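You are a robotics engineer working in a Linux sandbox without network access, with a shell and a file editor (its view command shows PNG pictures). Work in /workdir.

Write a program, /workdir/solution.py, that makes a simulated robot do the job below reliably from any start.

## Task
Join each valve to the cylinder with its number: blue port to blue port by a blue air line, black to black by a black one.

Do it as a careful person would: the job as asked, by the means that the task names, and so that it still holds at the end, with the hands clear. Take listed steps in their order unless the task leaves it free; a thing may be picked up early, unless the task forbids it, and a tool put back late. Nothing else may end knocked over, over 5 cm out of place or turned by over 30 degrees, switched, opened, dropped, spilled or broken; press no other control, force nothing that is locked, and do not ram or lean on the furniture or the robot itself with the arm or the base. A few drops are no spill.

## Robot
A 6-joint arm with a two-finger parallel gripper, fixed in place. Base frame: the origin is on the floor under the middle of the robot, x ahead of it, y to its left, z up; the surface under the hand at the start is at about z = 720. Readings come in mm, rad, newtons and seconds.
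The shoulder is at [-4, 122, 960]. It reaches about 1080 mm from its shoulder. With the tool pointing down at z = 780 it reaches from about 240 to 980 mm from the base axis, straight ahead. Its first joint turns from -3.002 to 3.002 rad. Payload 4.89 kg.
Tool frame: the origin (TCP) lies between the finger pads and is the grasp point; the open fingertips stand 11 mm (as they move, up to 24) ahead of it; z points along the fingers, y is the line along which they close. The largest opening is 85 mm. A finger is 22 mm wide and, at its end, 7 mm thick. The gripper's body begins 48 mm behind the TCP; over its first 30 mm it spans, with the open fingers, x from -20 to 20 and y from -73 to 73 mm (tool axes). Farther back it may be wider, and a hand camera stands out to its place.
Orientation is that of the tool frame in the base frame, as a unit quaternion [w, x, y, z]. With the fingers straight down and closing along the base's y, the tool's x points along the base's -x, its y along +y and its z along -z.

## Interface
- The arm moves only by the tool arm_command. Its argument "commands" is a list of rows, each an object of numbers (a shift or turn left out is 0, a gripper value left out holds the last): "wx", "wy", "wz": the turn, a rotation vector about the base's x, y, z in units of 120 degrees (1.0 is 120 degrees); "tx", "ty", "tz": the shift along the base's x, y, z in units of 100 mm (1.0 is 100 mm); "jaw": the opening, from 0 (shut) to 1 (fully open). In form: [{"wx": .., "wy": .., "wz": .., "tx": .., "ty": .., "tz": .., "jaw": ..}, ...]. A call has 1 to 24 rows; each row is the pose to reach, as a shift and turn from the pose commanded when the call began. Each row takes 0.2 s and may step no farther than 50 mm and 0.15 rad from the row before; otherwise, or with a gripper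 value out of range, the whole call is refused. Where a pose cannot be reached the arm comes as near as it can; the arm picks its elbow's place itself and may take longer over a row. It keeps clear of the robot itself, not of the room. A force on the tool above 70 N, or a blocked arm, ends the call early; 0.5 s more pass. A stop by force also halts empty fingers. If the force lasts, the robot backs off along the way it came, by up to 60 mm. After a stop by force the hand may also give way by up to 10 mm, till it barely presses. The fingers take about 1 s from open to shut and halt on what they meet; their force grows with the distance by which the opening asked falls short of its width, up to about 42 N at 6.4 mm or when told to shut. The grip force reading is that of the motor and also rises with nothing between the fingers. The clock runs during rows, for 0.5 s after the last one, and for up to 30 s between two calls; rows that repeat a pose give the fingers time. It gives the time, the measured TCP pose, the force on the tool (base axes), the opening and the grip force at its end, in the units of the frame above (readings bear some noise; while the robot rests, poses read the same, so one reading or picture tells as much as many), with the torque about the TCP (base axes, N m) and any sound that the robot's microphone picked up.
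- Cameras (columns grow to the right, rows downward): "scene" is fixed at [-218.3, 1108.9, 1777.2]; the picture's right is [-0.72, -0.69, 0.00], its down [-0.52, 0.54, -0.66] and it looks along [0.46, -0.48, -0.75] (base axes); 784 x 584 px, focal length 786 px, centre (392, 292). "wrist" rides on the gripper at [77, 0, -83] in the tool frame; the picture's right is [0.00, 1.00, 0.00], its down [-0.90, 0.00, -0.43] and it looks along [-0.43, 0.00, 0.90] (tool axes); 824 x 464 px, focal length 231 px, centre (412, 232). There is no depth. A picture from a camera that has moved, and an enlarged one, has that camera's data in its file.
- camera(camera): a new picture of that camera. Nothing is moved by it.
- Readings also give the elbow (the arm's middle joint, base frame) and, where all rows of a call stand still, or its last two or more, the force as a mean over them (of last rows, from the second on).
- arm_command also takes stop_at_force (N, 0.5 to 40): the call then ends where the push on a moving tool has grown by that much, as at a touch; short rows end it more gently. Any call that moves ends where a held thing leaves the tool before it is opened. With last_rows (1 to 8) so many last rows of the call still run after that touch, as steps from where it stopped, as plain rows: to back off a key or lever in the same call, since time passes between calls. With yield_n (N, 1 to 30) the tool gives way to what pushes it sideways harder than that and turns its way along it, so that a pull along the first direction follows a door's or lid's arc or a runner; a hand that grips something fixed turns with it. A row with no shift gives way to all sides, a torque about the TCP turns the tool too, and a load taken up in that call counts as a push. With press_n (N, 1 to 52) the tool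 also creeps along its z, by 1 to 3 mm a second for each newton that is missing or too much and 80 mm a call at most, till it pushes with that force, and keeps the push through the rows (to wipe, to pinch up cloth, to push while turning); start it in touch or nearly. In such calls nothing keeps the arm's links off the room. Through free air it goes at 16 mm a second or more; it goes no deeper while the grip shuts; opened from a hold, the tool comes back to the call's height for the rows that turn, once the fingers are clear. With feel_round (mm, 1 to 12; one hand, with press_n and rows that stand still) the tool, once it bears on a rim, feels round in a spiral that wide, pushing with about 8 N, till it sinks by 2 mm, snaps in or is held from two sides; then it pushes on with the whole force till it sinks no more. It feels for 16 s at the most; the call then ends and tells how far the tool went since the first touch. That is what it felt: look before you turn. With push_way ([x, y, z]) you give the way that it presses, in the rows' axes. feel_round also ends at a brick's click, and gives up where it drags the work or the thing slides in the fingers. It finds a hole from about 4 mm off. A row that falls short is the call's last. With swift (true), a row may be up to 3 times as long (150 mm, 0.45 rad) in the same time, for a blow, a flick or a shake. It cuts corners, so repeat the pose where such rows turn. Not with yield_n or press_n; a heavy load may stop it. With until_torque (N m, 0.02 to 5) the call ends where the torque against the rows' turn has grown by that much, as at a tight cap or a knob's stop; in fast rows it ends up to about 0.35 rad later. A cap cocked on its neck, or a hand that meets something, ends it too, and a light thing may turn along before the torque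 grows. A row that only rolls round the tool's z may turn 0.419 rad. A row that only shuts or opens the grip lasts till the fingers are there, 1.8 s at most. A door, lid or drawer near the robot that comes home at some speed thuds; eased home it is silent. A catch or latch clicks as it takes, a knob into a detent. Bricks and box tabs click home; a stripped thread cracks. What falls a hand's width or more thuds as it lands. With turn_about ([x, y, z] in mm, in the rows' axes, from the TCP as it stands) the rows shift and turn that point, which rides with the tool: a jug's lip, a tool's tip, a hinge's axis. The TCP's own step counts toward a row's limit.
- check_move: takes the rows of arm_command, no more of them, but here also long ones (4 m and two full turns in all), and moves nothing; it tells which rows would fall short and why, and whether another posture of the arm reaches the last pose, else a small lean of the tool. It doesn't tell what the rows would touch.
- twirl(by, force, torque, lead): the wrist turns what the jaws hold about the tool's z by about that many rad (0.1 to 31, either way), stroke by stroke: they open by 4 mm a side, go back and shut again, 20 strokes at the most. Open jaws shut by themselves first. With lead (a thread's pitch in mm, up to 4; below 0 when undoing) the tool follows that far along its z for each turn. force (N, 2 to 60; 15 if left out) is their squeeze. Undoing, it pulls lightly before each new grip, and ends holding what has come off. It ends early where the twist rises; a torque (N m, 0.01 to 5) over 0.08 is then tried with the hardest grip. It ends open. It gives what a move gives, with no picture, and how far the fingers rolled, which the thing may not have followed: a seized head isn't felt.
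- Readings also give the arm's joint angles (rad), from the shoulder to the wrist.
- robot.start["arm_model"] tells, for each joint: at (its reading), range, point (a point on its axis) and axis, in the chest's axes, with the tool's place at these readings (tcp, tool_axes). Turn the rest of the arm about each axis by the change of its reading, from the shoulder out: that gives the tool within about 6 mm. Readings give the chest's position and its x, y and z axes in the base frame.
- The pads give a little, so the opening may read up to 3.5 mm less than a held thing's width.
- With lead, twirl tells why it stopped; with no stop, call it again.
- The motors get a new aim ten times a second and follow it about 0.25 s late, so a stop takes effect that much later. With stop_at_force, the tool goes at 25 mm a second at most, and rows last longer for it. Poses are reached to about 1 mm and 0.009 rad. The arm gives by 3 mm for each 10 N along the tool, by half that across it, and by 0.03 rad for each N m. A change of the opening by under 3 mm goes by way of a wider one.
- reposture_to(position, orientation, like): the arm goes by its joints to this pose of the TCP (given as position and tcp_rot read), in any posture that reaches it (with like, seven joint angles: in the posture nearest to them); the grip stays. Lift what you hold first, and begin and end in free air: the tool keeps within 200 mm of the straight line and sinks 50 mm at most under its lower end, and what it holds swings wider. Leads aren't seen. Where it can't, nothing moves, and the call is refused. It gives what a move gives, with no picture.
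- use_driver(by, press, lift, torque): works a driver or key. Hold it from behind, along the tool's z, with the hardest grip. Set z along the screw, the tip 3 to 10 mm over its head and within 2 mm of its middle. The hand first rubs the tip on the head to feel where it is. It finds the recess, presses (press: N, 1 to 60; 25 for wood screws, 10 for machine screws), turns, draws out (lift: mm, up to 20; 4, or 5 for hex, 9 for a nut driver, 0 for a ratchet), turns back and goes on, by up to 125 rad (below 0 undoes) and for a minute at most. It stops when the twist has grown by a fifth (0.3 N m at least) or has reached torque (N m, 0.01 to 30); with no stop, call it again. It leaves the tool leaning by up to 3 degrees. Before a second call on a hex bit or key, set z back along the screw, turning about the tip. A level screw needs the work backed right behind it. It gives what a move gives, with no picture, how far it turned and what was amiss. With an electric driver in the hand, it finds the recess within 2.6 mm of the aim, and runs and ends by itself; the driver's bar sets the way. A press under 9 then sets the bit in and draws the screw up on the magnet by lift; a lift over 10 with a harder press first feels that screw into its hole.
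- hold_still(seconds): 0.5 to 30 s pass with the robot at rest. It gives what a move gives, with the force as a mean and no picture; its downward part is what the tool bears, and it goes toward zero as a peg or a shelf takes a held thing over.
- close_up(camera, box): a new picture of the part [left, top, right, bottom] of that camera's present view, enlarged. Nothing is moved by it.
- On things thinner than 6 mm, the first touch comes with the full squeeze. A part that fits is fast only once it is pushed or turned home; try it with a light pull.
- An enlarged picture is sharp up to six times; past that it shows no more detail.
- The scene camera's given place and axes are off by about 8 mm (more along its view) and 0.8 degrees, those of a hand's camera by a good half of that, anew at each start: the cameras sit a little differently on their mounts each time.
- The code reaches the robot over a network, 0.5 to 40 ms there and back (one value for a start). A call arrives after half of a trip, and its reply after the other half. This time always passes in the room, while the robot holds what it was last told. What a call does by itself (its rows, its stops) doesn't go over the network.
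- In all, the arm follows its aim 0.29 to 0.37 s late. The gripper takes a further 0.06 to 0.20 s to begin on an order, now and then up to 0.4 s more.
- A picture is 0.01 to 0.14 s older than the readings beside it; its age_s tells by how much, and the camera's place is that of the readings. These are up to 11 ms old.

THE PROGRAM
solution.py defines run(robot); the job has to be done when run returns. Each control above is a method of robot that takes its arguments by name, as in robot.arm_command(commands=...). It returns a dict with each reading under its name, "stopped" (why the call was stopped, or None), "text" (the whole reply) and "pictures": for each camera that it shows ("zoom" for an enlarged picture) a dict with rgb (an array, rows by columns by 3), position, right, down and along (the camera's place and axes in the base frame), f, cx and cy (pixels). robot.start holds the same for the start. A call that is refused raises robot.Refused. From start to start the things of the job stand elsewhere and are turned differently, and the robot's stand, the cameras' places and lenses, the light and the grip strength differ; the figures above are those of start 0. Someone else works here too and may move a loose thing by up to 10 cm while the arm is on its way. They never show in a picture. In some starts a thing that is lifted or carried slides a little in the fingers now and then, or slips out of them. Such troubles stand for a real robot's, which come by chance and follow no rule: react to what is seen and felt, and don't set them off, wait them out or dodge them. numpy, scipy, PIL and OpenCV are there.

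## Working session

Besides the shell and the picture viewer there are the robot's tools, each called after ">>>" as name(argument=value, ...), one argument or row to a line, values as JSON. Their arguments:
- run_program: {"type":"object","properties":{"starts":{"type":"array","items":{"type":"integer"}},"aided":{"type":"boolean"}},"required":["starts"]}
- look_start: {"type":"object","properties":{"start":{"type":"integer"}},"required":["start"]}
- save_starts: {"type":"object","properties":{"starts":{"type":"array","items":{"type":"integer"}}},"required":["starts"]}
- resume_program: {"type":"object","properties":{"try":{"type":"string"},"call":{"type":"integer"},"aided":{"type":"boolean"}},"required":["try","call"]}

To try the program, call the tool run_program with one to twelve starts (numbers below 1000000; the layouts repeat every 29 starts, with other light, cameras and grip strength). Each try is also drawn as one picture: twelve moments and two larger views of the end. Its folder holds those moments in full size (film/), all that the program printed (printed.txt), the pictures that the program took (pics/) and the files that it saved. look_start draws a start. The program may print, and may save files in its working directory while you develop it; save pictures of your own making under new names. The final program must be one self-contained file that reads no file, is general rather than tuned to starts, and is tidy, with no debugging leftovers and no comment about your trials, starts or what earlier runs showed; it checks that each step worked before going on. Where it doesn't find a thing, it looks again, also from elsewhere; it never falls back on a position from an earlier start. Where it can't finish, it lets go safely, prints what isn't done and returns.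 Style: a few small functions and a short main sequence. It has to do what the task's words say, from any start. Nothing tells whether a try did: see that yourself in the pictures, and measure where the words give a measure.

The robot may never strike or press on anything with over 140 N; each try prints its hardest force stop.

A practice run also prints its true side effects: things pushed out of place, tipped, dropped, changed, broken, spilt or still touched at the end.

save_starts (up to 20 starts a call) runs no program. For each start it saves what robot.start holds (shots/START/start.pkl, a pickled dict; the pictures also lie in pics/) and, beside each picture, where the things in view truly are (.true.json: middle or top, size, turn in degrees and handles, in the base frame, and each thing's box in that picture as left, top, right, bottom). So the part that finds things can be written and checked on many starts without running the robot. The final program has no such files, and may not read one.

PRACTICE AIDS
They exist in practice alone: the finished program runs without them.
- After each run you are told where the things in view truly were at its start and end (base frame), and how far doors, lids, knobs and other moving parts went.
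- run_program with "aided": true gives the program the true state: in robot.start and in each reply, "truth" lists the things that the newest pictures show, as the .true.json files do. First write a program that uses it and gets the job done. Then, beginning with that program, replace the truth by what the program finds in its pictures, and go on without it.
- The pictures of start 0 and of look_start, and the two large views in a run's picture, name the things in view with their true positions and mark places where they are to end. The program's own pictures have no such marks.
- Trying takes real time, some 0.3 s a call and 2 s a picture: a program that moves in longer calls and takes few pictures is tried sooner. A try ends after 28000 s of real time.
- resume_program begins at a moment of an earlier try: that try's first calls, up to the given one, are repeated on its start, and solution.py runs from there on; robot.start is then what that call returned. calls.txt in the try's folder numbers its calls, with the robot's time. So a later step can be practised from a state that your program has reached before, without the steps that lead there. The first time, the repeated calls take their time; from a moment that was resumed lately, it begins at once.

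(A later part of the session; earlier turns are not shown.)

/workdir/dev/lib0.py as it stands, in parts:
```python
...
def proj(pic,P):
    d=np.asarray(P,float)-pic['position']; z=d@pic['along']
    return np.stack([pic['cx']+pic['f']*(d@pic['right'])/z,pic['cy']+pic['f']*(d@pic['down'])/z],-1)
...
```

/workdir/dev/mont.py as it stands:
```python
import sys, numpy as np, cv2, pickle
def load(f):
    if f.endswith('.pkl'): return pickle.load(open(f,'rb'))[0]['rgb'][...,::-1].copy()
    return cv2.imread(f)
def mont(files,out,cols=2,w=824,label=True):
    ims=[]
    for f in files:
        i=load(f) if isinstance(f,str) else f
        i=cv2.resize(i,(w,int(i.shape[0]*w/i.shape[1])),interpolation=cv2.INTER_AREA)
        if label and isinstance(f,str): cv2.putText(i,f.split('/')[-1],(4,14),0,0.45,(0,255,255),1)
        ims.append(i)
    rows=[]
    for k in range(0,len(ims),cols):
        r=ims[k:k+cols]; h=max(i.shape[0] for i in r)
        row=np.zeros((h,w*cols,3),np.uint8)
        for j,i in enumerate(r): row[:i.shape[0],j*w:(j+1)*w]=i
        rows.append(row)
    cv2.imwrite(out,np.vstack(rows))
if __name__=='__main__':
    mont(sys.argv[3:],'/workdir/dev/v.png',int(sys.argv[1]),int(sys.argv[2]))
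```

>>> resume_program(
  try="005_start0",
  call=24,
)

```text
start 0: the program ran to its end; ended at 46 s after 17 calls; force stops 0; side effects: none; picture: runs/006_start0/film.png
truly, at the start (base frame, mm): air line middle [224.0, 856.0, 723.0]; hose coupling middle [287.0, 753.0, 727.0], turned 44.0 degrees; hose coupling middle [320.0, 783.0, 727.0], turned -143.0 degrees; air line middle [150.0, 779.0, 725.0]; hose coupling middle [218.0, 681.0, 727.0], turned 41.0 degrees; hose coupling middle [244.0, 705.0, 727.0], turned 25.0 degrees; air line middle [219.0, 729.0, 723.0]; hose coupling middle [309.0, 650.0, 727.0], turned 60.0 degrees; hose coupling middle [333.0, 687.0, 727.0], turned -122.0 degrees; air line middle [319.0, 821.0, 723.0]; hose coupling middle [371.0, 710.0, 727.0], turned 57.0 degrees; hose coupling middle [396.0, 747.0, 727.0], turned -124.0 degrees; air line middle [553.0, 205.0, 723.0]; hose coupling middle [482.0, 303.0, 727.0], turned 25.0 degrees; hose coupling middle [523.0, 322.0, 727.0], turned 25.0 degrees; air line middle [696.0, 358.0, 724.0]
truly, at the end (base frame, mm): air line middle [224.0, 856.0, 723.0]; hose coupling middle [287.0, 753.0, 727.0], turned 44.0 degrees; hose coupling middle [320.0, 783.0, 727.0], turned -140.0 degrees; air line middle [169.0, 754.0, 724.0]; hose coupling middle [220.0, 665.0, 727.0], turned -126.0 degrees; hose coupling middle [260.0, 659.0, 728.0], turned -66.0 degrees; air line middle [277.0, 622.0, 761.0]; hose coupling middle [355.0, 533.0, 777.0], turned -89.0 degrees; hose coupling middle [359.0, 699.0, 727.0], turned 72.0 degrees; air line middle [319.0, 821.0, 723.0]; hose coupling middle [372.0, 710.0, 727.0], turned 57.0 degrees; hose coupling middle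 [396.0, 747.0, 727.0], turned -124.0 degrees; air line middle [553.0, 205.0, 723.0]; hose coupling middle [482.0, 303.0, 727.0], turned 25.0 degrees; hose coupling middle [523.0, 322.0, 727.0], turned 25.0 degrees; air line middle [696.0, 358.0, 724.0]
dict_keys(['stopped', 'text', 'time_s', 'position', 'tcp_rot', 'contact_force', 'mean force', 'moment', 'gripper_width', 'grasp_force', 'joint angles', 'elbow', "joints allow a turn about the tool's z of", 'chest position', 'chest axes', 'pictures', 'arm_model'])
time_s: 27.1
position: [355.0, 515.1, 800.2]
tcp_rot: [-0.197, 0.68, -0.679, -0.194]
contact_force: [0.5, -0.3, 0.3]
mean force: [0.19, 0.03, -0.14]
moment: [-0.01, 0.0, 0.0]
gripper_width: 13.5
grasp_force: 41.6
joint angles: [0.641, 0.525, 0.0, 2.196, 3.082, 1.133, -0.85]
elbow: [226.1, 131.9, 1329.8]
joints allow a turn about the tool's z of: [3.84, -2.094]
chest position: [0.0, -0.1, 960.0]
chest axes: [[1.0, 0.0, 0.0], [0.0, 1.0, 0.0], [0.0, 0.0, 1.0]]
time_s: 33.1
position: [355.2, 516.6, 784.5]
tcp_rot: [-0.212, 0.68, -0.668, -0.214]
contact_force: [-1.2, 1.3, 0.9]
mean force: [-0.73, -0.24, 7.63]
moment: [0.02, 0.01, -0.02]
gripper_width: 13.5
grasp_force: 41.5
joint angles: [0.621, 0.586, 0.0, 2.21, 3.176, 1.079, -0.871]
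elbow: [244.4, 143.9, 1314.5]
joints allow a turn about the tool's z of: [3.84, -2.094]
the tool went since the first touch: [0.0, 1.5, -12.5]
chest position: [0.0, 0.0, 960.0]
chest axes: [[1.0, 0.0, 0.0], [0.0, 1.0, 0.0], [0.0, 0.0, 1.0]]
heard: snap
stopped in row 4: it sank and bears again, or is held from two sides; the commanded pose is now the measured one
time_s: 34.2
position: [355.1, 516.7, 784.5]
tcp_rot: [-0.213, 0.68, -0.668, -0.213]
contact_force: [0.1, 0.5, -0.1]
mean force: [-0.13, 0.63, 0.35]
moment: [-0.03, -0.02, -0.02]
gripper_width: 13.5
grasp_force: 41.9
joint angles: [0.621, 0.586, 0.0, 2.21, 3.178, 1.08, -0.869]
elbow: [244.4, 143.9, 1314.5]
chest position: [0.0, -0.1, 960.0]
chest axes: [[1.0, 0.0, 0.0], [0.0, 1.0, 0.0], [0.0, 0.0, 1.0]]
[355.1, 516.8, 784.6] [0.76, -0.22, -5.4] 13.5
[355.0, 516.9, 785.7] [0.25, -2.4, -9.03] 13.5
[354.7, 516.9, 787.9] [-0.18, -2.8, -9.29] 13.5
time_s: 41.8
position: [354.7, 516.8, 787.9]
tcp_rot: [-0.21, 0.681, -0.668, -0.211]
contact_force: [0.6, 0.6, -1.4]
mean force: [-0.43, -0.42, -0.61]
moment: [0.01, 0.03, 0.01]
gripper_width: 27.8
grasp_force: 0.1
joint angles: [0.625, 0.576, 0.0, 2.206, 3.161, 1.086, -0.871]
elbow: [242.1, 141.7, 1316.4]
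joints allow a turn about the tool's z of: [3.84, -2.094]
chest position: [0.0, -0.1, 960.0]
chest axes: [[1.0, 0.0, 0.0], [0.0, 1.0, 0.0], [0.0, 0.0, 1.0]]
```

```bash
cd /workdir/runs/006_start0; python3 ../../dev/mont.py 3 620 a.pkl b.pkl c.pkl d.pkl e.pkl f.pkl
```

```text
(no output)
```

View /workdir/dev/v.png

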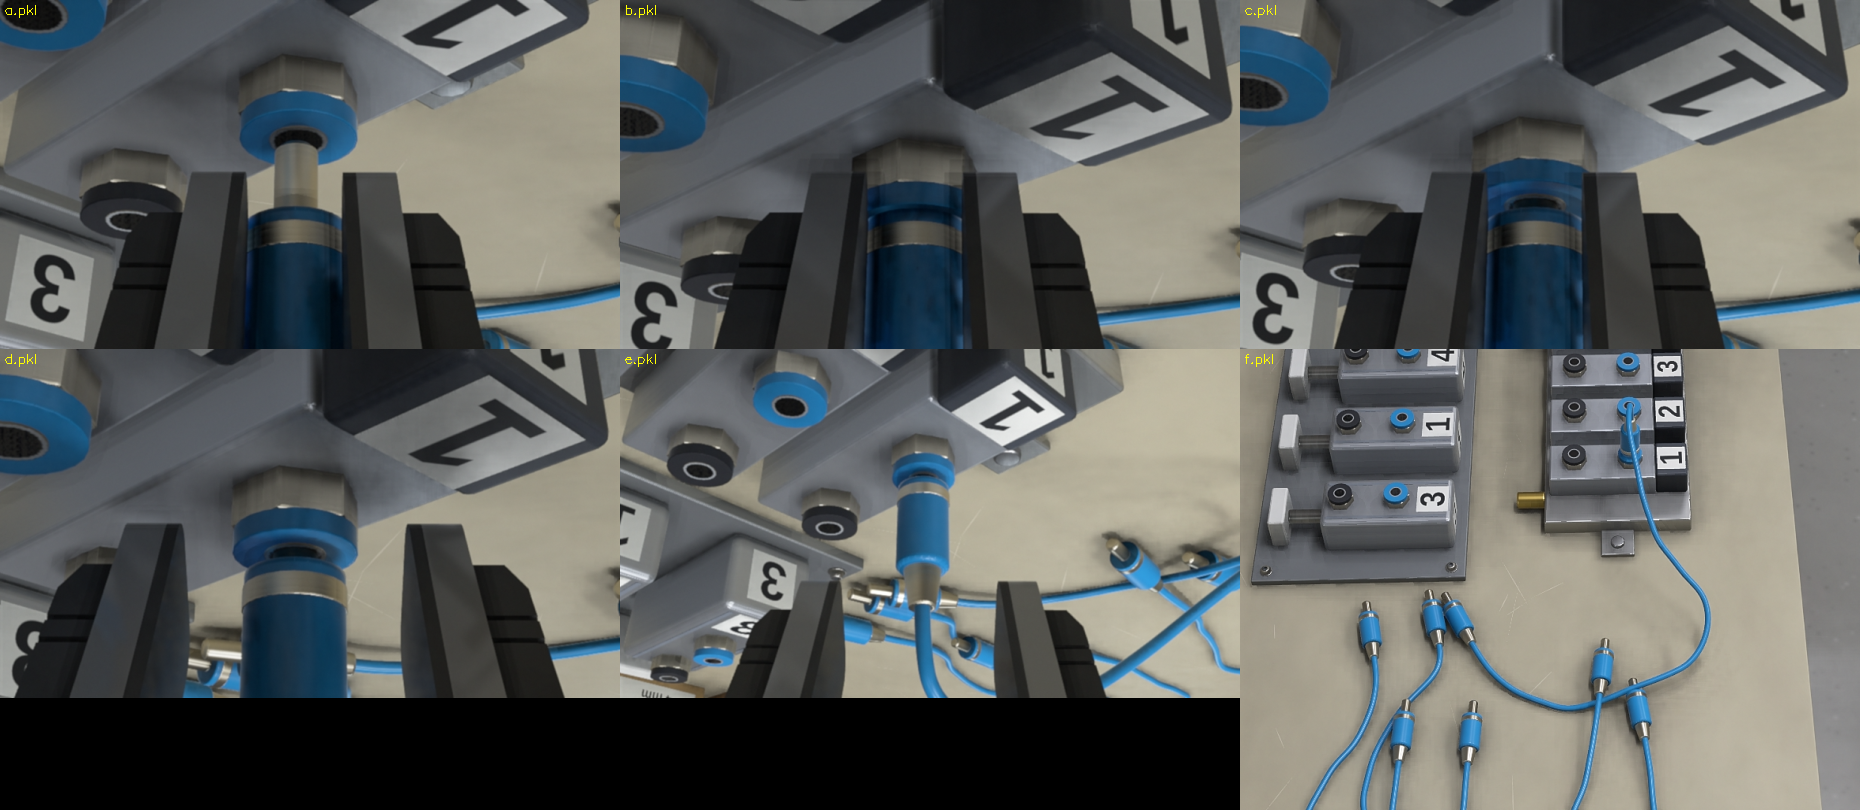

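```bash
cd /workdir; python3 -c "
import json,numpy as np
u=np.array([1,1,0])/2**.5; v=np.array([-1,1,0])/2**.5
C=[];H=[];D=[]
for s in range(29):
    t=json.load(open(f'shots/{s}/pics/000_scene.true.json'))['things']
    c=[x for x in t if x['name']=='hose coupling']
    for x in c: C.append([np.dot(x['centre'],u)-627,np.dot(x['centre'],v),x['centre'][2],x['tilt'],np.hypot(*x['centre'][:2])])
    for x in t:
        if x['name']=='air line':
            for q in x['corners']: H.append([np.dot(q,u)-627,np.dot(q,v),q[2]])
    D+= [round(np.linalg.norm(np.subtract(c[i]['centre'],c[i+1]['centre']))) for i in range(0,8,2)]
C=np.array(C);H=np.array(H)
for m in (1,-1):
    c=C[C[:,1]*m>0];h=H[H[:,1]*m>0]; print(c.min(0).round(),c.max(0).round(),h.min(0).round(),h.max(0).round())
print(sorted(D)); print(np.unique(C[:,2],return_counts=True),np.unique(C[:,3],return_counts=True))
import pickle
for s in (0,5,9):
    m=pickle.load(open(f'shots/{s}/start.pkl','rb'))['arm_model']; p=np.array(m['point']); print(p[0],np.linalg.norm(np.diff(p,axis=0),axis=1).round(1),np.linalg.norm(p[6]-m['tcp']))
"
```

```text
[-180.   33.  727.   89.  463.] [ 376.  395.  728.   95. 1042.] [-201.    4.  715.] [363. 593. 733.]
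[-185. -313.  727.   89.  453.] [ 67. -28. 727.  90. 725.] [-227. -508.  694.] [279.  -5. 728.]
[31, 31, 33, 35, 36, 39, 39, 40, 40, 41, 41, 43, 44, 44, 44, 44, 44, 44, 44, 44, 44, 44, 44, 44, 44, 44, 44, 44, 44, 44, 44, 44, 44, 44, 44, 44, 45, 45, 45, 45, 45, 45, 45, 45, 45, 45, 45, 45, 45, 45, 45, 45, 45, 45, 45, 45, 45, 45, 45, 45, 45, 45, 45, 45, 45, 45, 45, 45, 45, 45, 45, 45, 45, 45, 45, 45, 45, 45, 45, 45, 45, 45, 45, 45, 45, 45, 45, 45, 45, 45, 45, 45, 45, 45, 45, 45, 45, 45, 45, 45, 45, 45, 45, 45, 45, 46, 46, 46, 46, 46, 46, 46, 48, 128, 270, 561]
(array([727., 728.]), array([289,   1])) (array([89., 90., 91., 95.]), array([  9, 279,   1,   1]))
[60.  0.  0.] [138.    0.  444.8 392.  127.  141.4] 142.00003521126322
[60.  0.  0.] [138.    0.  444.7 392.  127.  141.4] 142.10003518648404
[60.  0.  0.] [138.    0.  444.7 391.9 127.  141.4] 142.10007037295935
```

```bash
cd /workdir; cat > dev/rough.py <<'EOF'
import sys; sys.path.insert(0,'/workdir/dev')
from lib0 import *
import cv2, json, itertools
from scipy import ndimage as ndi
def ortho(pic,z,x0,y0,n,s):
    g=np.arange(n)/s
    P=np.stack(list(np.meshgrid(x0+g,y0+g))+[np.full((n,n),z)],-1)
    uv=proj(pic,P).astype(np.float32)-.5
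    uv[(P-pic['position'])@pic['along']<1]=-9
    return cv2.remap(pic['rgb'],uv[...,0],uv[...,1],cv2.INTER_LINEAR)
def rows(pic):
    im=ortho(pic,766,-1100,-1100,2200,1).astype(np.float32)
    b=np.clip((im[...,2]-im[...,0])/(im[...,2]+30),0,0.5)*2
    r=np.hypot(*np.mgrid[-20:21,-20:21])
    k=lambda a,c:((r>=a)&(r<=c))/((r>=a)&(r<=c)).sum()
    s=cv2.filter2D(b,-1,k(4.5,8)-0.5*k(0,3)-1.0*k(13,19))
    pk=np.argwhere((s==ndi.maximum_filter(s,15))&(s>0.12)); sc=s[tuple(pk.T)]
    o=np.argsort(-sc)[:60]; P=pk[o][:,::-1]-1100.; sc=sc[o]
    out=[]
    for i,j in itertools.combinations(range(len(P)),2):
        L=np.linalg.norm(P[j]-P[i])/3
        if 35<L<90:
            d=np.linalg.norm(P[None]-(P[i]+np.array([[1/3],[2/3]])*(P[j]-P[i]))[:,None],axis=2)
            if d.min(1).max()<4:
                idx=[i,*d.argmin(1),j]; out.append((sc[idx].sum(),L,P[idx]))
    out.sort(key=lambda x:-x[0]); return out
for s in range(29):
    d=pickle.load(open(f'shots/{s}/start.pkl','rb'))
    t=json.load(open(f'shots/{s}/pics/000_scene.true.json'))['things']
    rr=[round(np.hypot(x['centre'][0]-60,x['centre'][1])) for x in t if x['name']=='hose coupling']
    txt=''
    for c in('scene','wrist'):
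        o=rows(d['pictures'][c]); txt+=' | '+' '.join(f"{q:.1f} L{L:.0f} {P.mean(0).round().astype(int)} {np.degrees(np.arctan2(*(P[3]-P[0])[::-1]))%180:.0f}" for q,L,P in o[:3])
    print(s,min(rr),max(rr),txt)
EOF
python3 dev/rough.py
```

```text
0 520 825  | 1.7 L68 [524 592] 135 1.6 L44 [404 478] 135 1.1 L56 [222 770] 12 | 1.6 L43 [400 482] 135 1.4 L68 [516 600] 135 1.0 L41 [340 676] 62
1 467 829  | 1.4 L42 [390 438] 135 1.2 L67 [516 536] 135 | 3.0 L43 [396 410] 136 2.5 L67 [509 530] 136 2.3 L67 [462 577] 135
2 548 895  | 2.9 L44 [343 487] 136 2.7 L69 [463 604] 136 1.2 L45 [239 692] 101 | 
3 495 764  | 2.3 L43 [406 422] 135 2.2 L67 [522 534] 135 0.7 L90 [208 672] 67 | 2.4 L44 [401 410] 134 2.2 L69 [518 526] 134
4 518 893  | 2.5 L68 [513 518] 135 2.1 L44 [396 406] 135 0.7 L36 [380 758] 170 | 1.4 L42 [390 407] 134 1.0 L46 [176 574] 123 0.8 L41 [210 641] 36
5 488 860  | 1.9 L42 [424 402] 134 1.8 L67 [521 526] 135 1.6 L41 [395 432] 134 | 2.8 L43 [409 411] 135 2.4 L67 [522 529] 135 0.6 L56 [379 694] 61
6 580 952  | 1.9 L67 [580 614] 135 1.8 L43 [463 503] 135 0.7 L82 [334 766] 96 | 3.0 L44 [466 479] 136 2.4 L69 [583 601] 136 0.7 L50 [413 758] 46
7 590 924  | 2.0 L67 [613 563] 134 1.7 L43 [496 454] 134 0.9 L55 [388 681] 15 | 2.0 L45 [502 457] 134 0.8 L51 [302 638] 24 0.6 L39 [310 665] 72
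8 544 729  | 2.3 L44 [406 420] 135 2.0 L68 [519 543] 135 | 2.3 L43 [392 420] 135 0.9 L50 [116 546] 156 0.9 L65 [144 603] 168
9 476 803  | 2.4 L67 [477 571] 135 2.1 L43 [362 459] 136 | 0.8 L42 [358 450] 135
10 507 747  | 2.5 L67 [413 564] 135 2.1 L43 [303 444] 135 1.0 L39 [182 550] 35 | 1.3 L44 [290 449] 135 1.1 L68 [412 566] 135
11 531 853  | 1.7 L42 [313 488] 134 1.5 L66 [433 601] 134 1.3 L47 [242 746] 82 | 
12 485 924  | 1.7 L67 [437 596] 135 1.5 L44 [321 486] 135 | 3.3 L43 [334 486] 135 2.8 L68 [448 604] 135
13 410 762  | 2.2 L69 [416 557] 135 1.9 L44 [297 444] 135 1.2 L41 [114 651] 42 | 1.7 L43 [285 448] 135 0.6 L68 [144 742] 153
14 514 826  | 1.9 L67 [546 496] 135 1.6 L43 [430 383] 135 0.7 L61 [329 824] 115 | 3.2 L44 [436 380] 135 2.6 L68 [552 500] 135
15 456 795  | 1.9 L43 [316 424] 135 1.7 L68 [437 540] 135 | 2.5 L42 [340 408] 135 2.1 L67 [453 526] 135
16 569 895  | 1.4 L68 [573 582] 134 1.2 L44 [454 472] 134 1.0 L82 [294 761] 123 | 2.9 L44 [477 484] 135
17 439 760  | 2.1 L68 [468 489] 135 2.0 L43 [352 379] 135 1.3 L40 [325 649] 50 | 1.5 L44 [367 382] 135 1.4 L38 [329 625] 50 1.2 L69 [487 496] 135
18 474 846  | 1.6 L67 [534 516] 136 1.3 L42 [424 398] 136 | 1.2 L42 [392 416] 135 0.6 L36 [105 668] 86
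19 530 911  | 2.2 L71 [620 522] 135 2.2 L45 [489 412] 135 | 2.4 L45 [479 415] 136 1.9 L70 [600 534] 136 0.8 L42 [257 558] 148
20 428 854  | 2.6 L67 [374 620] 135 2.4 L43 [256 509] 135 0.7 L49 [ 82 756] 171 | 2.7 L44 [258 484] 135 2.3 L69 [377 604] 135 0.7 L50 [151 592] 45
21 534 942  | 2.2 L67 [551 575] 136 1.7 L43 [434 466] 136 | 2.6 L43 [432 444] 135 2.2 L67 [544 562] 134
22 557 889  | 2.2 L45 [481 404] 135 2.1 L70 [605 518] 135 1.1 L49 [260 621] 64 | 2.9 L45 [473 417] 135 2.3 L71 [595 540] 135
23 529 915  | 1.7 L44 [398 492] 136 1.7 L68 [508 614] 136 | 2.5 L44 [401 484] 135 2.0 L68 [518 603] 135 0.9 L46 [352 744] 36
24 536 907  | 2.1 L42 [494 390] 135 1.9 L66 [608 509] 135 0.8 L38 [320 472] 147 | 1.8 L44 [472 410] 135
25 559 1014  | 2.1 L70 [526 670] 135 1.8 L44 [404 561] 135 0.8 L52 [392 900] 173 | 
26 510 837  | 1.9 L69 [552 513] 134 1.6 L44 [437 396] 134 1.5 L70 [504 564] 134 | 2.2 L43 [438 376] 135 1.9 L68 [551 496] 135
27 480 879  | 2.5 L45 [372 452] 135 2.4 L69 [488 578] 136 0.8 L45 [241 694] 42 | 1.1 L41 [346 462] 135 0.7 L55 [158 668] 129
28 482 805  | 1.8 L43 [331 414] 135 1.7 L68 [448 526] 135 1.1 L47 [220 633] 160 | 2.9 L70 [447 539] 135
```

```bash
cd /workdir; mkdir -p src; cat > src/a_base.py <<'EOF'
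"""Join each valve to the cylinder with its number, with one blue and one black air line.

The couplings lie flat and the ports face up. So a coupling is taken with the hand leaning over
its hose, swung upright and felt into its port. Lengths are in mm, angles in rad, forces in N.
"""
import itertools
from dataclasses import dataclass, field, replace

import cv2
import numpy as np
from scipy import ndimage, optimize
from scipy.spatial import cKDTree
from scipy.spatial.transform import Rotation

X, Y, UP = np.eye(3)
DEG = np.pi / 180
COLOURS = ("blue", "black")

TABLE = 720.0
PORT_HEIGHT = 46.0              # over the table, roughly; each port is measured
PORT_GAP = 40.0                 # from a blue port to the black one beside it
LABEL_GAP, LABEL_DROP = 29.0, 9.0   # from a blue port to its number, sideways and down

# A coupling along its axis, from the middle of its body towards the stem.
CONE_END, BODY_REAR, BAND_REAR, BAND_FRONT, BODY_FRONT, STEM_END = -22.0, -12.0, 7.0, 10.0, 12.0, 24.0
BODY_RADIUS, STEM_RADIUS, HOSE_RADIUS = 7.0, 3.0, 2.0

CAMERA_IN_TOOL = np.array([77.0, 0.0, -83.0])
JAW_SPAN = 85.0


class Trouble(Exception):
    """A step did not work out."""


# ---------------------------------------------------------------- geometry

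def unit(v):
    return v / np.linalg.norm(v, axis=-1, keepdims=True)


def heading(angle):
    """The level unit vector at this angle from the base's x."""
    return np.stack([np.cos(angle), np.sin(angle), np.zeros_like(angle)], axis=-1)


def bearing(v):
    return np.arctan2(v[..., 1], v[..., 0])


def wrap(angle):
    return (angle + np.pi) % (2 * np.pi) - np.pi


def at_height(point, z):
    return np.array([point[0], point[1], z])


def attitude(yaw, tilt, roll=0.0):
    """Tool axes with the camera on the side `yaw` and the fingers swung to that side by `tilt`."""
    return Rotation.from_euler("ZXY", [yaw, roll, -tilt]).as_matrix() * [1, -1, -1]


@dataclass
class Pose:
    position: np.ndarray
    axes: np.ndarray

    @classmethod
    def placing(cls, local, point, axes):
        """The pose with these axes that has the tool's point `local` at `point`."""
        return cls(point - axes @ local, axes)

    def world(self, local):
        return self.position + local @ self.axes.T

    def local(self, point):
        return (point - self.position) @ self.axes

    def shifted(self, by):
        return Pose(self.position + by, self.axes)

    def angles(self):
        """Yaw, tilt and roll, as `attitude` takes them."""
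        yaw, roll, tilt = Rotation.from_matrix(self.axes * [1, -1, -1]).as_euler("ZXY")
        return np.array([yaw, -tilt, roll])


@dataclass
class Grid:
    """A rectangle of points in space, used to redraw pictures at true scale."""
    origin: np.ndarray
    across: np.ndarray
    down: np.ndarray
    size: tuple
    scale: float

    @classmethod
    def around(cls, centre, across, down, size, scale):
        return cls(centre - (across * size[0] + down * size[1]) / 2, across, down, size, scale)

    @property
    def shape(self):
        return int(self.size[1] * self.scale) + 1, int(self.size[0] * self.scale) + 1

    def point(self, row, column):
        return self.origin + (np.multiply.outer(column, self.across) + np.multiply.outer(row, self.down)) / self.scale

    def points(self):
        return self.point(*np.indices(self.shape))

    def cell(self, points):
        """Rows and columns of these points."""
        offset = (points - self.origin) * self.scale
        return np.array([offset @ self.down, offset @ self.across])

    def read(self, image, points, order=1):
        return ndimage.map_coordinates(image, self.cell(points), order=order, mode="nearest")


# ---------------------------------------------------------------- pictures

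@dataclass
class Picture:
    rgb: np.ndarray
    camera: Pose
    focal: float
    centre: np.ndarray

    @classmethod
    def of(cls, data):
        axes = np.column_stack([data["right"], data["down"], data["along"]])
        camera = Pose(np.array(data["position"], float), Rotation.from_matrix(axes).as_matrix())
        return cls(np.asarray(data["rgb"], np.float32), camera, data["f"], np.array([data["cx"], data["cy"]]))

    def corrected(self, error):
        """This picture with its camera shifted and turned by `error`, in the camera's axes."""
        turn = Rotation.from_rotvec(error[3:]).as_matrix()
        return replace(self, camera=Pose(self.camera.world(error[:3]), self.camera.axes @ turn))

    def project(self, points):
        local = self.camera.local(points)
        return self.centre + self.focal * local[..., :2] / np.maximum(local[..., 2:], 1e-3)

    def sees(self, points):
        pixels = self.project(points)
        return ((pixels > 1) & (pixels < np.array(self.rgb.shape[1::-1]) - 1)).all(axis=-1)

    def sample(self, points, image=None):
        """The picture, or an image derived from it, where it shows these points."""
        image = self.rgb if image is None else image
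        pixels = np.clip(self.project(points) - 0.5, -1e4, 1e4).astype(np.float32)
        sheet = pixels.reshape(-1, pixels.shape[-2], 2)
        values = cv2.remap(image, sheet, None, cv2.INTER_LINEAR, borderMode=cv2.BORDER_REPLICATE)
        return values.reshape(pixels.shape[:-1] + image.shape[2:])


def blueness(rgb):
    return np.clip((rgb[..., 2] - rgb[..., 0]) / (rgb[..., 2] + 30), 0, 0.5) * 2


def annulus(inner, outer, reach, scale):
    """A filter that averages over a ring."""
    steps = int(reach * scale)
    radius = np.hypot(*np.mgrid[-steps:steps + 1, -steps:steps + 1]) / scale
    ring = ((radius >= inner) & (radius <= outer)).astype(np.float32)
    return ring / ring.sum()


def peaks(score, spacing, least, most):
    """Rows and columns of the highest local maxima, best first."""
    found = np.argwhere((score == ndimage.maximum_filter(score, spacing)) & (score > least))
    return found[np.argsort(-score[tuple(found.T)])[:most]]


# ---------------------------------------------------------------- the arm

class Kinematics:
    """Which poses the arm reaches in its present posture."""

    def __init__(self, start):
        model = start["arm_model"]
        points, axes = np.array(model["point"]), np.array(model["axis"])
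        span = lambda a, b, axis: np.linalg.norm(np.cross(b - a, axis))
        self.foot = points[0] + start["chest position"]
        self.stretch = span(points[1], points[3], axes[1]) + span(points[3], points[4], axes[1])
        self.offset = (points[5] - points[0]) @ axes[1]
        self.wrist_link = (points[6] - points[5]) @ -axes[5]
        self.hand_length = (np.array(model["tcp"]) - points[5]) @ axes[6]

    def solve(self, pose):
        """The first joint's angle, the last one's, and the two ends of the link between the wrist's bends."""
        wrist = pose.position - self.hand_length * pose.axes[:, 2]
        out = wrist - self.foot
        swing = bearing(out) - np.arcsin(min(1.0, self.offset / np.hypot(out[0], out[1])))
        link = unit(np.cross(pose.axes[:, 2], heading(swing + np.pi / 2)))
        spin = np.arctan2(-link @ pose.axes[:, 1], -link @ pose.axes[:, 0])
        return swing, spin, wrist, wrist - self.wrist_link * link

    def reaches(self, pose):
        swing, spin, wrist, bend = self.solve(pose)
        out = bend - self.foot
        distance = np.hypot(out @ heading(swing), out[2])
        sideways = abs(pose.axes[:, 2] @ heading(swing + np.pi / 2))
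        return 260 < distance < self.stretch - 14 and abs(spin) < 2.85 and sideways < 0.92

    def angles(self, pose):
        """The pose's angles, with the yaw counted so that no turn passes the last joint's stop."""
        swing = self.solve(pose)[0]
        yaw, tilt, roll = pose.angles()
        return np.array([swing + (yaw - swing) % (2 * np.pi), tilt, roll])

    def path(self, start, goal, step):
        """Poses from start to goal, `step` apart at most."""
        first, last = self.angles(start), self.angles(goal)
        turn = np.abs(last - first).sum()
        count = int(max(np.linalg.norm(goal.position - start.position) / step, turn / min(0.13, step / 60))) + 1
        return [Pose(start.position + share * (goal.position - start.position), attitude(*first + share * (last - first)))
                for share in np.arange(1, count + 1) / count]


class Arm:
    """Moves the hand and takes the hand camera's pictures."""

    def __init__(self, robot):
        self.robot = robot
        self.reading = robot.start
        self.kinematics = Kinematics(robot.start)
        self.camera_error = np.zeros(6)
        self.full_view = Picture.of(robot.start["pictures"]["wrist"])
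        self.mount = Pose(self.pose.local(self.full_view.camera.position), self.pose.axes.T @ self.full_view.camera.axes)

    @property
    def pose(self):
        w, x, y, z = self.reading["tcp_rot"]
        return Pose(np.array(self.reading["position"], float), Rotation.from_quat([x, y, z, w]).as_matrix())

    @property
    def force(self):
        return np.array(self.reading.get("mean force", self.reading["contact_force"]))

    @property
    def opening(self):
        return self.reading["gripper_width"]

    def command(self, rows, **options):
        self.reading = self.robot.arm_command(commands=rows, **options)
        return not self.reading["stopped"]

    def move(self, *goals, step=45.0, jaw=None, settle=1, **options):
        """Go through these poses; False if the move was stopped on its way."""
        poses = []
        for goal in goals:
            poses += self.kinematics.path(poses[-1] if poses else self.pose, goal, step)
        poses += poses[-1:] * settle
        base = self.pose
        for first in range(0, len(poses), 24):
            part = poses[first:first + 24]
            if not self.command([self.row(base, pose, jaw) for pose in part], **options):
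                return False
            base = part[-1]
        return True

    @staticmethod
    def row(base, pose, jaw):
        shift = (pose.position - base.position) / 100
        turn = Rotation.from_matrix(pose.axes @ base.axes.T).as_rotvec() / (120 * DEG)
        row = dict(zip(("tx", "ty", "tz", "wx", "wy", "wz"), map(float, [*shift, *turn])))
        return row if jaw is None else dict(row, jaw=jaw / JAW_SPAN)

    def set_jaw(self, opening):
        self.command([{"jaw": opening / JAW_SPAN}] * 2)

    def zoom(self, box):
        self.reading = dict(self.reading, **self.robot.close_up(camera="wrist", box=[int(edge) for edge in box]))
        return Picture.of(self.reading["pictures"]["zoom"]).corrected(self.camera_error)

    def look_at(self, points, margin):
        """An enlarged picture of these points and `margin` mm around them."""
        pose = self.pose
        view = replace(self.full_view, camera=Pose(pose.world(self.mount.position), pose.axes @ self.mount.axes))
        view = view.corrected(self.camera_error)
        points = np.reshape(points, (-1, 3))
        pixels = view.project(points)
        border = margin * view.focal / view.camera.local(points)[:, 2:]
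        low, high = (pixels - border).min(axis=0), (pixels + border).max(axis=0)
        frame = np.array(view.rgb.shape[1::-1])
        size = frame * np.clip(((high - low) / frame).max(), 1 / 6, 1)
        corner = np.clip((low + high - size) / 2, 0, frame - size)
        return self.zoom([*corner, *corner + size])

    def viewpoint(self, target, distance, yaw, tilt):
        """A pose in reach from which the camera sees the target, above the fingers."""
        sight = unit(np.array([-0.13, 0.0, 1.0]))
        for lean in np.arange(0, 50, 5) * DEG:
            inward = Rotation.from_rotvec(lean * heading(bearing(target) - np.pi / 2)).as_matrix()
            pose = Pose.placing(CAMERA_IN_TOOL + sight * distance, target, inward @ attitude(yaw, tilt))
            if self.kinematics.reaches(pose):
                return pose
        raise Trouble("no place to look from")


EOF
cat > src/b_ports.py <<'EOF'
# ---------------------------------------------------------------- ports and their numbers

@dataclass
class Bench:
    """The ports, by block (0 valves, 1 cylinders), colour and place in the row."""
    ports: np.ndarray
    partner: np.ndarray = None      # for each valve, the cylinder with its number

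    @property
    def centre(self):
        return self.ports.mean(axis=(0, 1, 2))

    @property
    def along(self):
        return unit((self.ports[:, :, -1] - self.ports[:, :, 0]).mean(axis=(0, 1)) * [1, 1, 0])

    @property
    def across(self):
        return np.cross(UP, self.along)


def find_rows(picture):
    """Two parallel rows of four blue rings, the closer-set one first, or None."""
    grid = Grid.around(UP * (TABLE + PORT_HEIGHT), X, Y, (2200, 2200), 1.0)
    points = grid.points()
    blue = picture.sample(points, blueness(picture.rgb)) * picture.sees(points)
    score = cv2.filter2D(blue, -1, annulus(4.5, 8, 20, 1) - annulus(0, 3, 20, 1) / 2 - annulus(13, 19, 20, 1))
    cells = peaks(score, 15, 0.12, 60)
    rings, strength = grid.point(*cells.T), score[tuple(cells.T)]
    rows = []
    for first, last in itertools.combinations(rings, 2):
        misses = np.linalg.norm(np.linspace(first, last, 4)[:, None] - rings, axis=2)
        if 35 < np.linalg.norm(last - first) / 3 < 90 and misses.min(axis=1).max() < 4:
            members = misses.argmin(axis=1)
            rows.append((strength[members].sum(), rings[members]))
    rows.sort(key=lambda row: -row[0])
    for (_, one), (_, other) in itertools.combinations(rows, 2):
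        way, gap = unit(one[3] - one[0]), other.mean(axis=0) - one.mean(axis=0)
        if abs(unit(other[3] - other[0]) @ way) > 0.97 and abs(gap @ way) < 80 and 100 < np.linalg.norm(gap) < 260:
            way = way * np.sign(np.cross(one.mean(axis=0), way)[2])
            pair = [row[np.argsort(row @ way)] for row in (one, other)]
            return np.array(sorted(pair, key=lambda row: np.linalg.norm(row[3] - row[0])))
    return None


def search_rows(arm):
    """The blue ports, roughly: from the first pictures, or else by looking around."""
    for data in arm.robot.start["pictures"].values():
        rows = find_rows(Picture.of(data))
        if rows is not None:
            return rows
    ahead = bearing(arm.pose.position)
    for turn in np.array([0, 25, -25, 50, -50]) * DEG:
        arm.move(arm.viewpoint(650 * heading(ahead + turn) + UP * TABLE, 420, ahead + turn + np.pi, 0.0), jaw=JAW_SPAN)
        rows = find_rows(arm.zoom([130, 0, 694, 318]))
        if rows is not None:
            return rows
    raise Trouble("the valves and cylinders were not found")


def find_ring(picture, guess, colour, reach):
    """The middle of a port near the guess and level with it, or None."""
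    grid = Grid.around(guess, X, Y, (2 * reach + 24, 2 * reach + 24), 3.0)
    rgb = picture.sample(grid.points())
    collar = blueness(rgb) if colour == "blue" else -np.log(rgb.mean(axis=2) + 20)
    pattern = annulus(4.6, 8.2, 12, 3) - (annulus(3.2, 4.2, 12, 3) + annulus(9.5, 12, 12, 3)) / 2
    match = cv2.matchTemplate(collar, pattern, cv2.TM_CCOEFF_NORMED)
    centre = grid.point(*np.array(np.unravel_index(match.argmax(), match.shape)) + pattern.shape[0] // 2)
    ways, radii = heading(np.arange(48) * np.pi / 24), np.arange(3.0, 6.0, 0.05)
    terms = np.column_stack([ways[:, :2], np.ones(len(ways))])
    red = np.ascontiguousarray(picture.rgb[..., 0])
    for _ in range(4):
        profile = picture.sample(centre + ways[:, None] * radii[:, None], red)
        fall = np.clip(-ndimage.gaussian_filter1d(profile, 3, order=1), 1e-3, None) ** 3
        edge = fall @ radii / fall.sum(axis=1)
        fit = np.linalg.lstsq(terms, edge, rcond=None)[0]
        centre = centre + [fit[0], fit[1], 0]
    is_round = np.std(edge - terms @ fit) < 0.2 and 3.8 < fit[2] < 4.9
    return centre if is_round and picture.sees(centre + ways * 6).all() else None


def sightings(pictures, guesses, colour, reach):
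    """(picture, port, pixel) for every port that a picture shows clearly."""
    found = []
    for (i, picture), (k, guess) in itertools.product(enumerate(pictures), enumerate(guesses)):
        centre = find_ring(picture, guess, colour, reach)
        if centre is not None:
            found.append((i, k, picture.project(centre)))
    return found


def adjust(pictures, seen, guesses):
    """The camera's mounting error and the ports' places that best explain the sightings."""
    def misses(unknown):
        ports = unknown[6:].reshape(-1, 3)
        pixels = [picture.corrected(unknown[:6]).project(ports) for picture in pictures]
        return np.concatenate([unknown[:3] / 40, unknown[3:6] * 15, (ports - guesses).ravel() / 200,
                               *[pixels[i][k] - pixel for i, k, pixel in seen]])

    start = np.concatenate([np.zeros(6), guesses.ravel()])
    best = optimize.least_squares(misses, start, loss="soft_l1", f_scale=0.4, x_scale="jac").x
    return best[:6], best[6:].reshape(-1, 3)


def black_beside(pictures, row):
    """Where the black ports of a row of blue ones should be: on its darker side."""
    side = np.cross(UP, unit(row[3] - row[0])) * PORT_GAP
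    collar = 6.3 * heading(np.arange(12) * np.pi / 6)
    shade = lambda ports: np.median([picture.sample(ports[:, None] + collar) for picture in pictures])
    return min(row + side, row - side, key=shade)


def digit(picture, blue, black):
    """The number beside a pair of ports, cut out and brought to a standard size, or None."""
    down = unit((blue - black) * [1, 1, 0])
    grid = Grid.around(blue + down * LABEL_GAP - UP * LABEL_DROP, np.cross(UP, down), down, (30, 30), 4.0)
    if not picture.sees(grid.points()).all():
        return None
    grey = picture.sample(grid.points()).mean(axis=2)
    middle = grey[24:-24, 24:-24]
    marks, count = ndimage.label(grey < (np.percentile(middle, 3) + np.percentile(middle, 85)) / 2)
    sizes = np.bincount(marks.ravel(), minlength=count + 1)
    sizes[np.unique([0, *marks[[0, -1]].ravel(), *marks[:, [0, -1]].ravel()])] = 0
    rows, columns = np.nonzero(marks == sizes.argmax())
    if not sizes.any() or not 11 < np.ptp(rows) / grid.scale < 19:
        return None
    mark = (marks == sizes.argmax()).astype(np.float32)
    height = int(np.ptp(rows)) + 1
    mark = cv2.getRectSubPix(mark, (height, height), ((columns.min() + columns.max()) / 2, (rows.min() + rows.max()) / 2))
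    mark = cv2.GaussianBlur(cv2.resize(mark, (24, 24), interpolation=cv2.INTER_AREA), (0, 0), 0.8)
    return unit((mark - mark.mean()).ravel())


def match_numbers(pictures, ports):
    """For each valve the cylinder whose number looks the same, or None if that isn't plain."""
    digits = np.zeros((2, 4, 24 * 24))
    for block, place in np.ndindex(2, 4):
        views = [digit(picture, *ports[block, :, place]) for picture in pictures]
        views = [view for view in views if view is not None]
        if not views:
            return None
        digits[block, place] = unit(np.median(views, axis=0))
    likeness = digits[0] @ digits[1].T
    partner = likeness.argmax(axis=1)
    return partner if len(set(partner)) == 4 and likeness.max(axis=1).min() > 0.8 else None


def measure_bench(arm):
    """Look at the blocks from several sides; this also calibrates the hand camera."""
    guesses = search_rows(arm)
    centre = guesses.mean(axis=(0, 1))
    facing = bearing(guesses[0, 3] - guesses[0, 0]) + np.pi / 2
    arm.move(arm.viewpoint(centre, 330, facing, 10 * DEG), jaw=JAW_SPAN)
    closer = find_rows(arm.look_at(guesses, 60))
    blue = (guesses if closer is None else closer).reshape(-1, 3)
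    pictures = []
    for extra in np.array([0, 20, -20]) * DEG:
        for yaw, tilt in np.array([(0, -12), (85, -5), (90, 30), (0, 18), (-90, 30), (-85, -5)]) * DEG:
            arm.move(arm.viewpoint(blue.mean(axis=0), 270, facing + yaw + extra, tilt), settle=2)
            pictures.append(arm.look_at(blue, 40))
        error, blue = adjust(pictures, sightings(pictures, blue, "blue", 14), blue)
        true = [picture.corrected(error) for picture in pictures]
        black = np.concatenate([black_beside(true, row) for row in blue.reshape(2, 4, 3)])
        seen = sightings(true, blue, "blue", 3) + [(i, k + 8, at) for i, k, at in sightings(true, black, "black", 3)]
        error, ports = adjust(pictures, seen, np.concatenate([blue, black]))
        ports = ports.reshape(2, 2, 4, 3).swapaxes(0, 1)
        partner = match_numbers(true, ports)
        if partner is not None and np.bincount([k for _, k, _ in seen], minlength=16).min() >= 2:
            arm.camera_error = error
            return Bench(ports, partner)
    raise Trouble("the ports or their numbers could not be made out")


EOF
cat > dev/collect.py <<'EOF'
import pickle, time
def run(robot):
    arm=Arm(robot); t=time.process_time()
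    k=arm.kinematics; print(vars(k))
    bench=measure_bench(arm)
    np.set_printoptions(precision=2,suppress=True,linewidth=200)
    print(arm.camera_error[:3],arm.camera_error[3:]/DEG,bench.partner,time.process_time()-t)
    print(k.solve(arm.pose)[:2],arm.reading['joint angles'])
    o=bench.ports[0,0,0]; print(o,bearing(bench.along)/DEG); print(((bench.ports-o)@np.array([bench.across,bench.along,UP]).T).reshape(4,-1))
    out={'bench':bench.ports,'err':arm.camera_error,'partner':bench.partner}
    facing=bearing(bench.across)
    for side in (-1,1):
        pics=[]
        for du,dv in [(110,240),(110,390),(-90,390),(-90,240)]:
            c=at_height(bench.centre+bench.across*du+bench.along*side*dv,TABLE)
            arm.move(arm.viewpoint(c,310,facing,5*DEG))
            p=arm.zoom([206,30,618,262]); pics.append((p.rgb.astype(np.uint8),p.camera.position,p.camera.axes,p.focal,p.centre))
        out[side]=pics
    pickle.dump(out,open('survey.pkl','wb'))
    sc=Picture.of(robot.start['pictures']['scene'])
    if sc.camera.position[2]<1100 and sc.camera.position[0]>1000:
        P=np.array([560,250,940.]); u=sc.project(P+[0,0,90])
        for i,dy in enumerate((0,90)):
            arm.move(Pose(P,attitude(bearing(sc.camera.position-P)+np.pi-dy*DEG,0)),jaw=24,settle=4)
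            r=robot.close_up(camera='scene',box=[int(u[0]-240),max(0,int(u[1]-180)),int(u[0]+240),max(0,int(u[1]-180))+360])
            pickle.dump((r['pictures']['zoom'],{k:v for k,v in arm.reading.items() if k!='pictures'}),open(f'hand{i}.pkl','wb'))
EOF
cat src/a_base.py src/b_ports.py dev/collect.py > solution.py; python3 -c "
import solution as S, pickle
k=S.Kinematics(pickle.load(open('shots/0/start.pkl','rb'))); print(vars(k))
class R: start=pickle.load(open('shots/0/start.pkl','rb'))
a=S.Arm(R); print(k.solve(a.pose),a.pose.angles(),k.angles(a.pose),a.mount)
for s in range(29):
    d=pickle.load(open(f'shots/{s}/start.pkl','rb'))
    print(s,[None if (r:=S.find_rows(S.Picture.of(p))) is None else r[:,0,:2].round().tolist() for p in d['pictures'].values()],end='; ')
"
```

```text
{'foot': array([ 6.0e+01, -1.0e-01,  9.6e+02]), 'stretch': np.float64(816.954335270552), 'offset': np.float64(133.98236999999997), 'wrist_link': np.float64(99.91153000000004), 'hand_length': np.float64(242.05608)}
(np.float64(0.4803330167885312), np.float64(-0.4803330167885313), array([ 448.5    ,  353.4    , 1310.25608]), array([ 359.89434949,  307.23342632, 1310.25608   ])) [ 3.14159265 -0.          0.        ] [ 3.14159265 -0.          0.        ] Pose(position=array([ 77.1,  -0.5, -82.8]), axes=array([[-1.81757010e-04, -9.02784737e-01, -4.30092647e-01],
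       [ 9.99999619e-01,  2.03261456e-04, -8.49254885e-04],
       [ 8.54115606e-04, -4.30092637e-01,  9.02784356e-01]]))
0 [[[451.0, 431.0], [597.0, 519.0]], [[446.0, 436.0], [588.0, 528.0]]]; 1 [[[435.0, 392.0], [588.0, 465.0]], [[442.0, 365.0], [582.0, 459.0]]]; 2 [[[390.0, 441.0], [538.0, 533.0]], None]; 3 [[[451.0, 377.0], [593.0, 463.0]], [[447.0, 363.0], [590.0, 453.0]]]; 4 [[[442.0, 360.0], [585.0, 445.0]], None]; 5 [[[469.0, 357.0], [592.0, 455.0]], [[454.0, 366.0], [594.0, 458.0]]]; 6 [[[509.0, 458.0], [651.0, 544.0]], [[513.0, 433.0], [657.0, 528.0]]]; 7 [[[541.0, 407.0], [683.0, 490.0]], [[428.0, 826.0], [506.0, 769.0]]]; 8 [[[452.0, 374.0], [592.0, 471.0]], None]; 9 [[[409.0, 414.0], [549.0, 500.0]], None]; 10 [[[348.0, 398.0], [485.0, 494.0]], [[337.0, 403.0], [485.0, 494.0]]]; 11 [[[357.0, 443.0], [502.0, 530.0]], None]; 12 [[[367.0, 439.0], [508.0, 524.0]], [[379.0, 441.0], [520.0, 532.0]]]; 13 [[[344.0, 397.0], [490.0, 484.0]], None]; 14 [[[476.0, 338.0], [617.0, 425.0]], [[482.0, 333.0], [624.0, 428.0]]]; 15 [[[361.0, 378.0], [509.0, 468.0]], [[384.0, 364.0], [524.0, 455.0]]]; 16 [[[500.0, 425.0], [644.0, 509.0]], None]; 17 [[[398.0, 333.0], [540.0, 417.0]], [[413.0, 335.0], [560.0, 423.0]]]; 18 [[[470.0, 354.0], [605.0, 446.0]], None]; 19 [[[537.0, 364.0], [695.0, 447.0]], [[527.0, 368.0], [675.0, 460.0]]]; 20 [[[302.0, 464.0], [446.0, 549.0]], [[305.0, 438.0], [450.0, 531.0]]]; 21 [[[480.0, 422.0], [623.0, 505.0]], [[478.0, 398.0], [615.0, 490.0]]]; 22 [[[529.0, 356.0], [679.0, 444.0]], [[520.0, 369.0], [670.0, 464.0]]]; 23 [[[445.0, 446.0], [581.0, 543.0]], [[447.0, 436.0], [590.0, 530.0]]]; 24 [[[539.0, 346.0], [679.0, 439.0]], None]; 25 [[[451.0, 513.0], [600.0, 597.0]], None]; 26 [[[483.0, 348.0], [624.0, 439.0]], [[483.0, 331.0], [623.0, 424.0]]];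 27 [[[419.0, 405.0], [562.0, 505.0]], None]; 28 [[[377.0, 368.0], [520.0, 453.0]], None]; 
```

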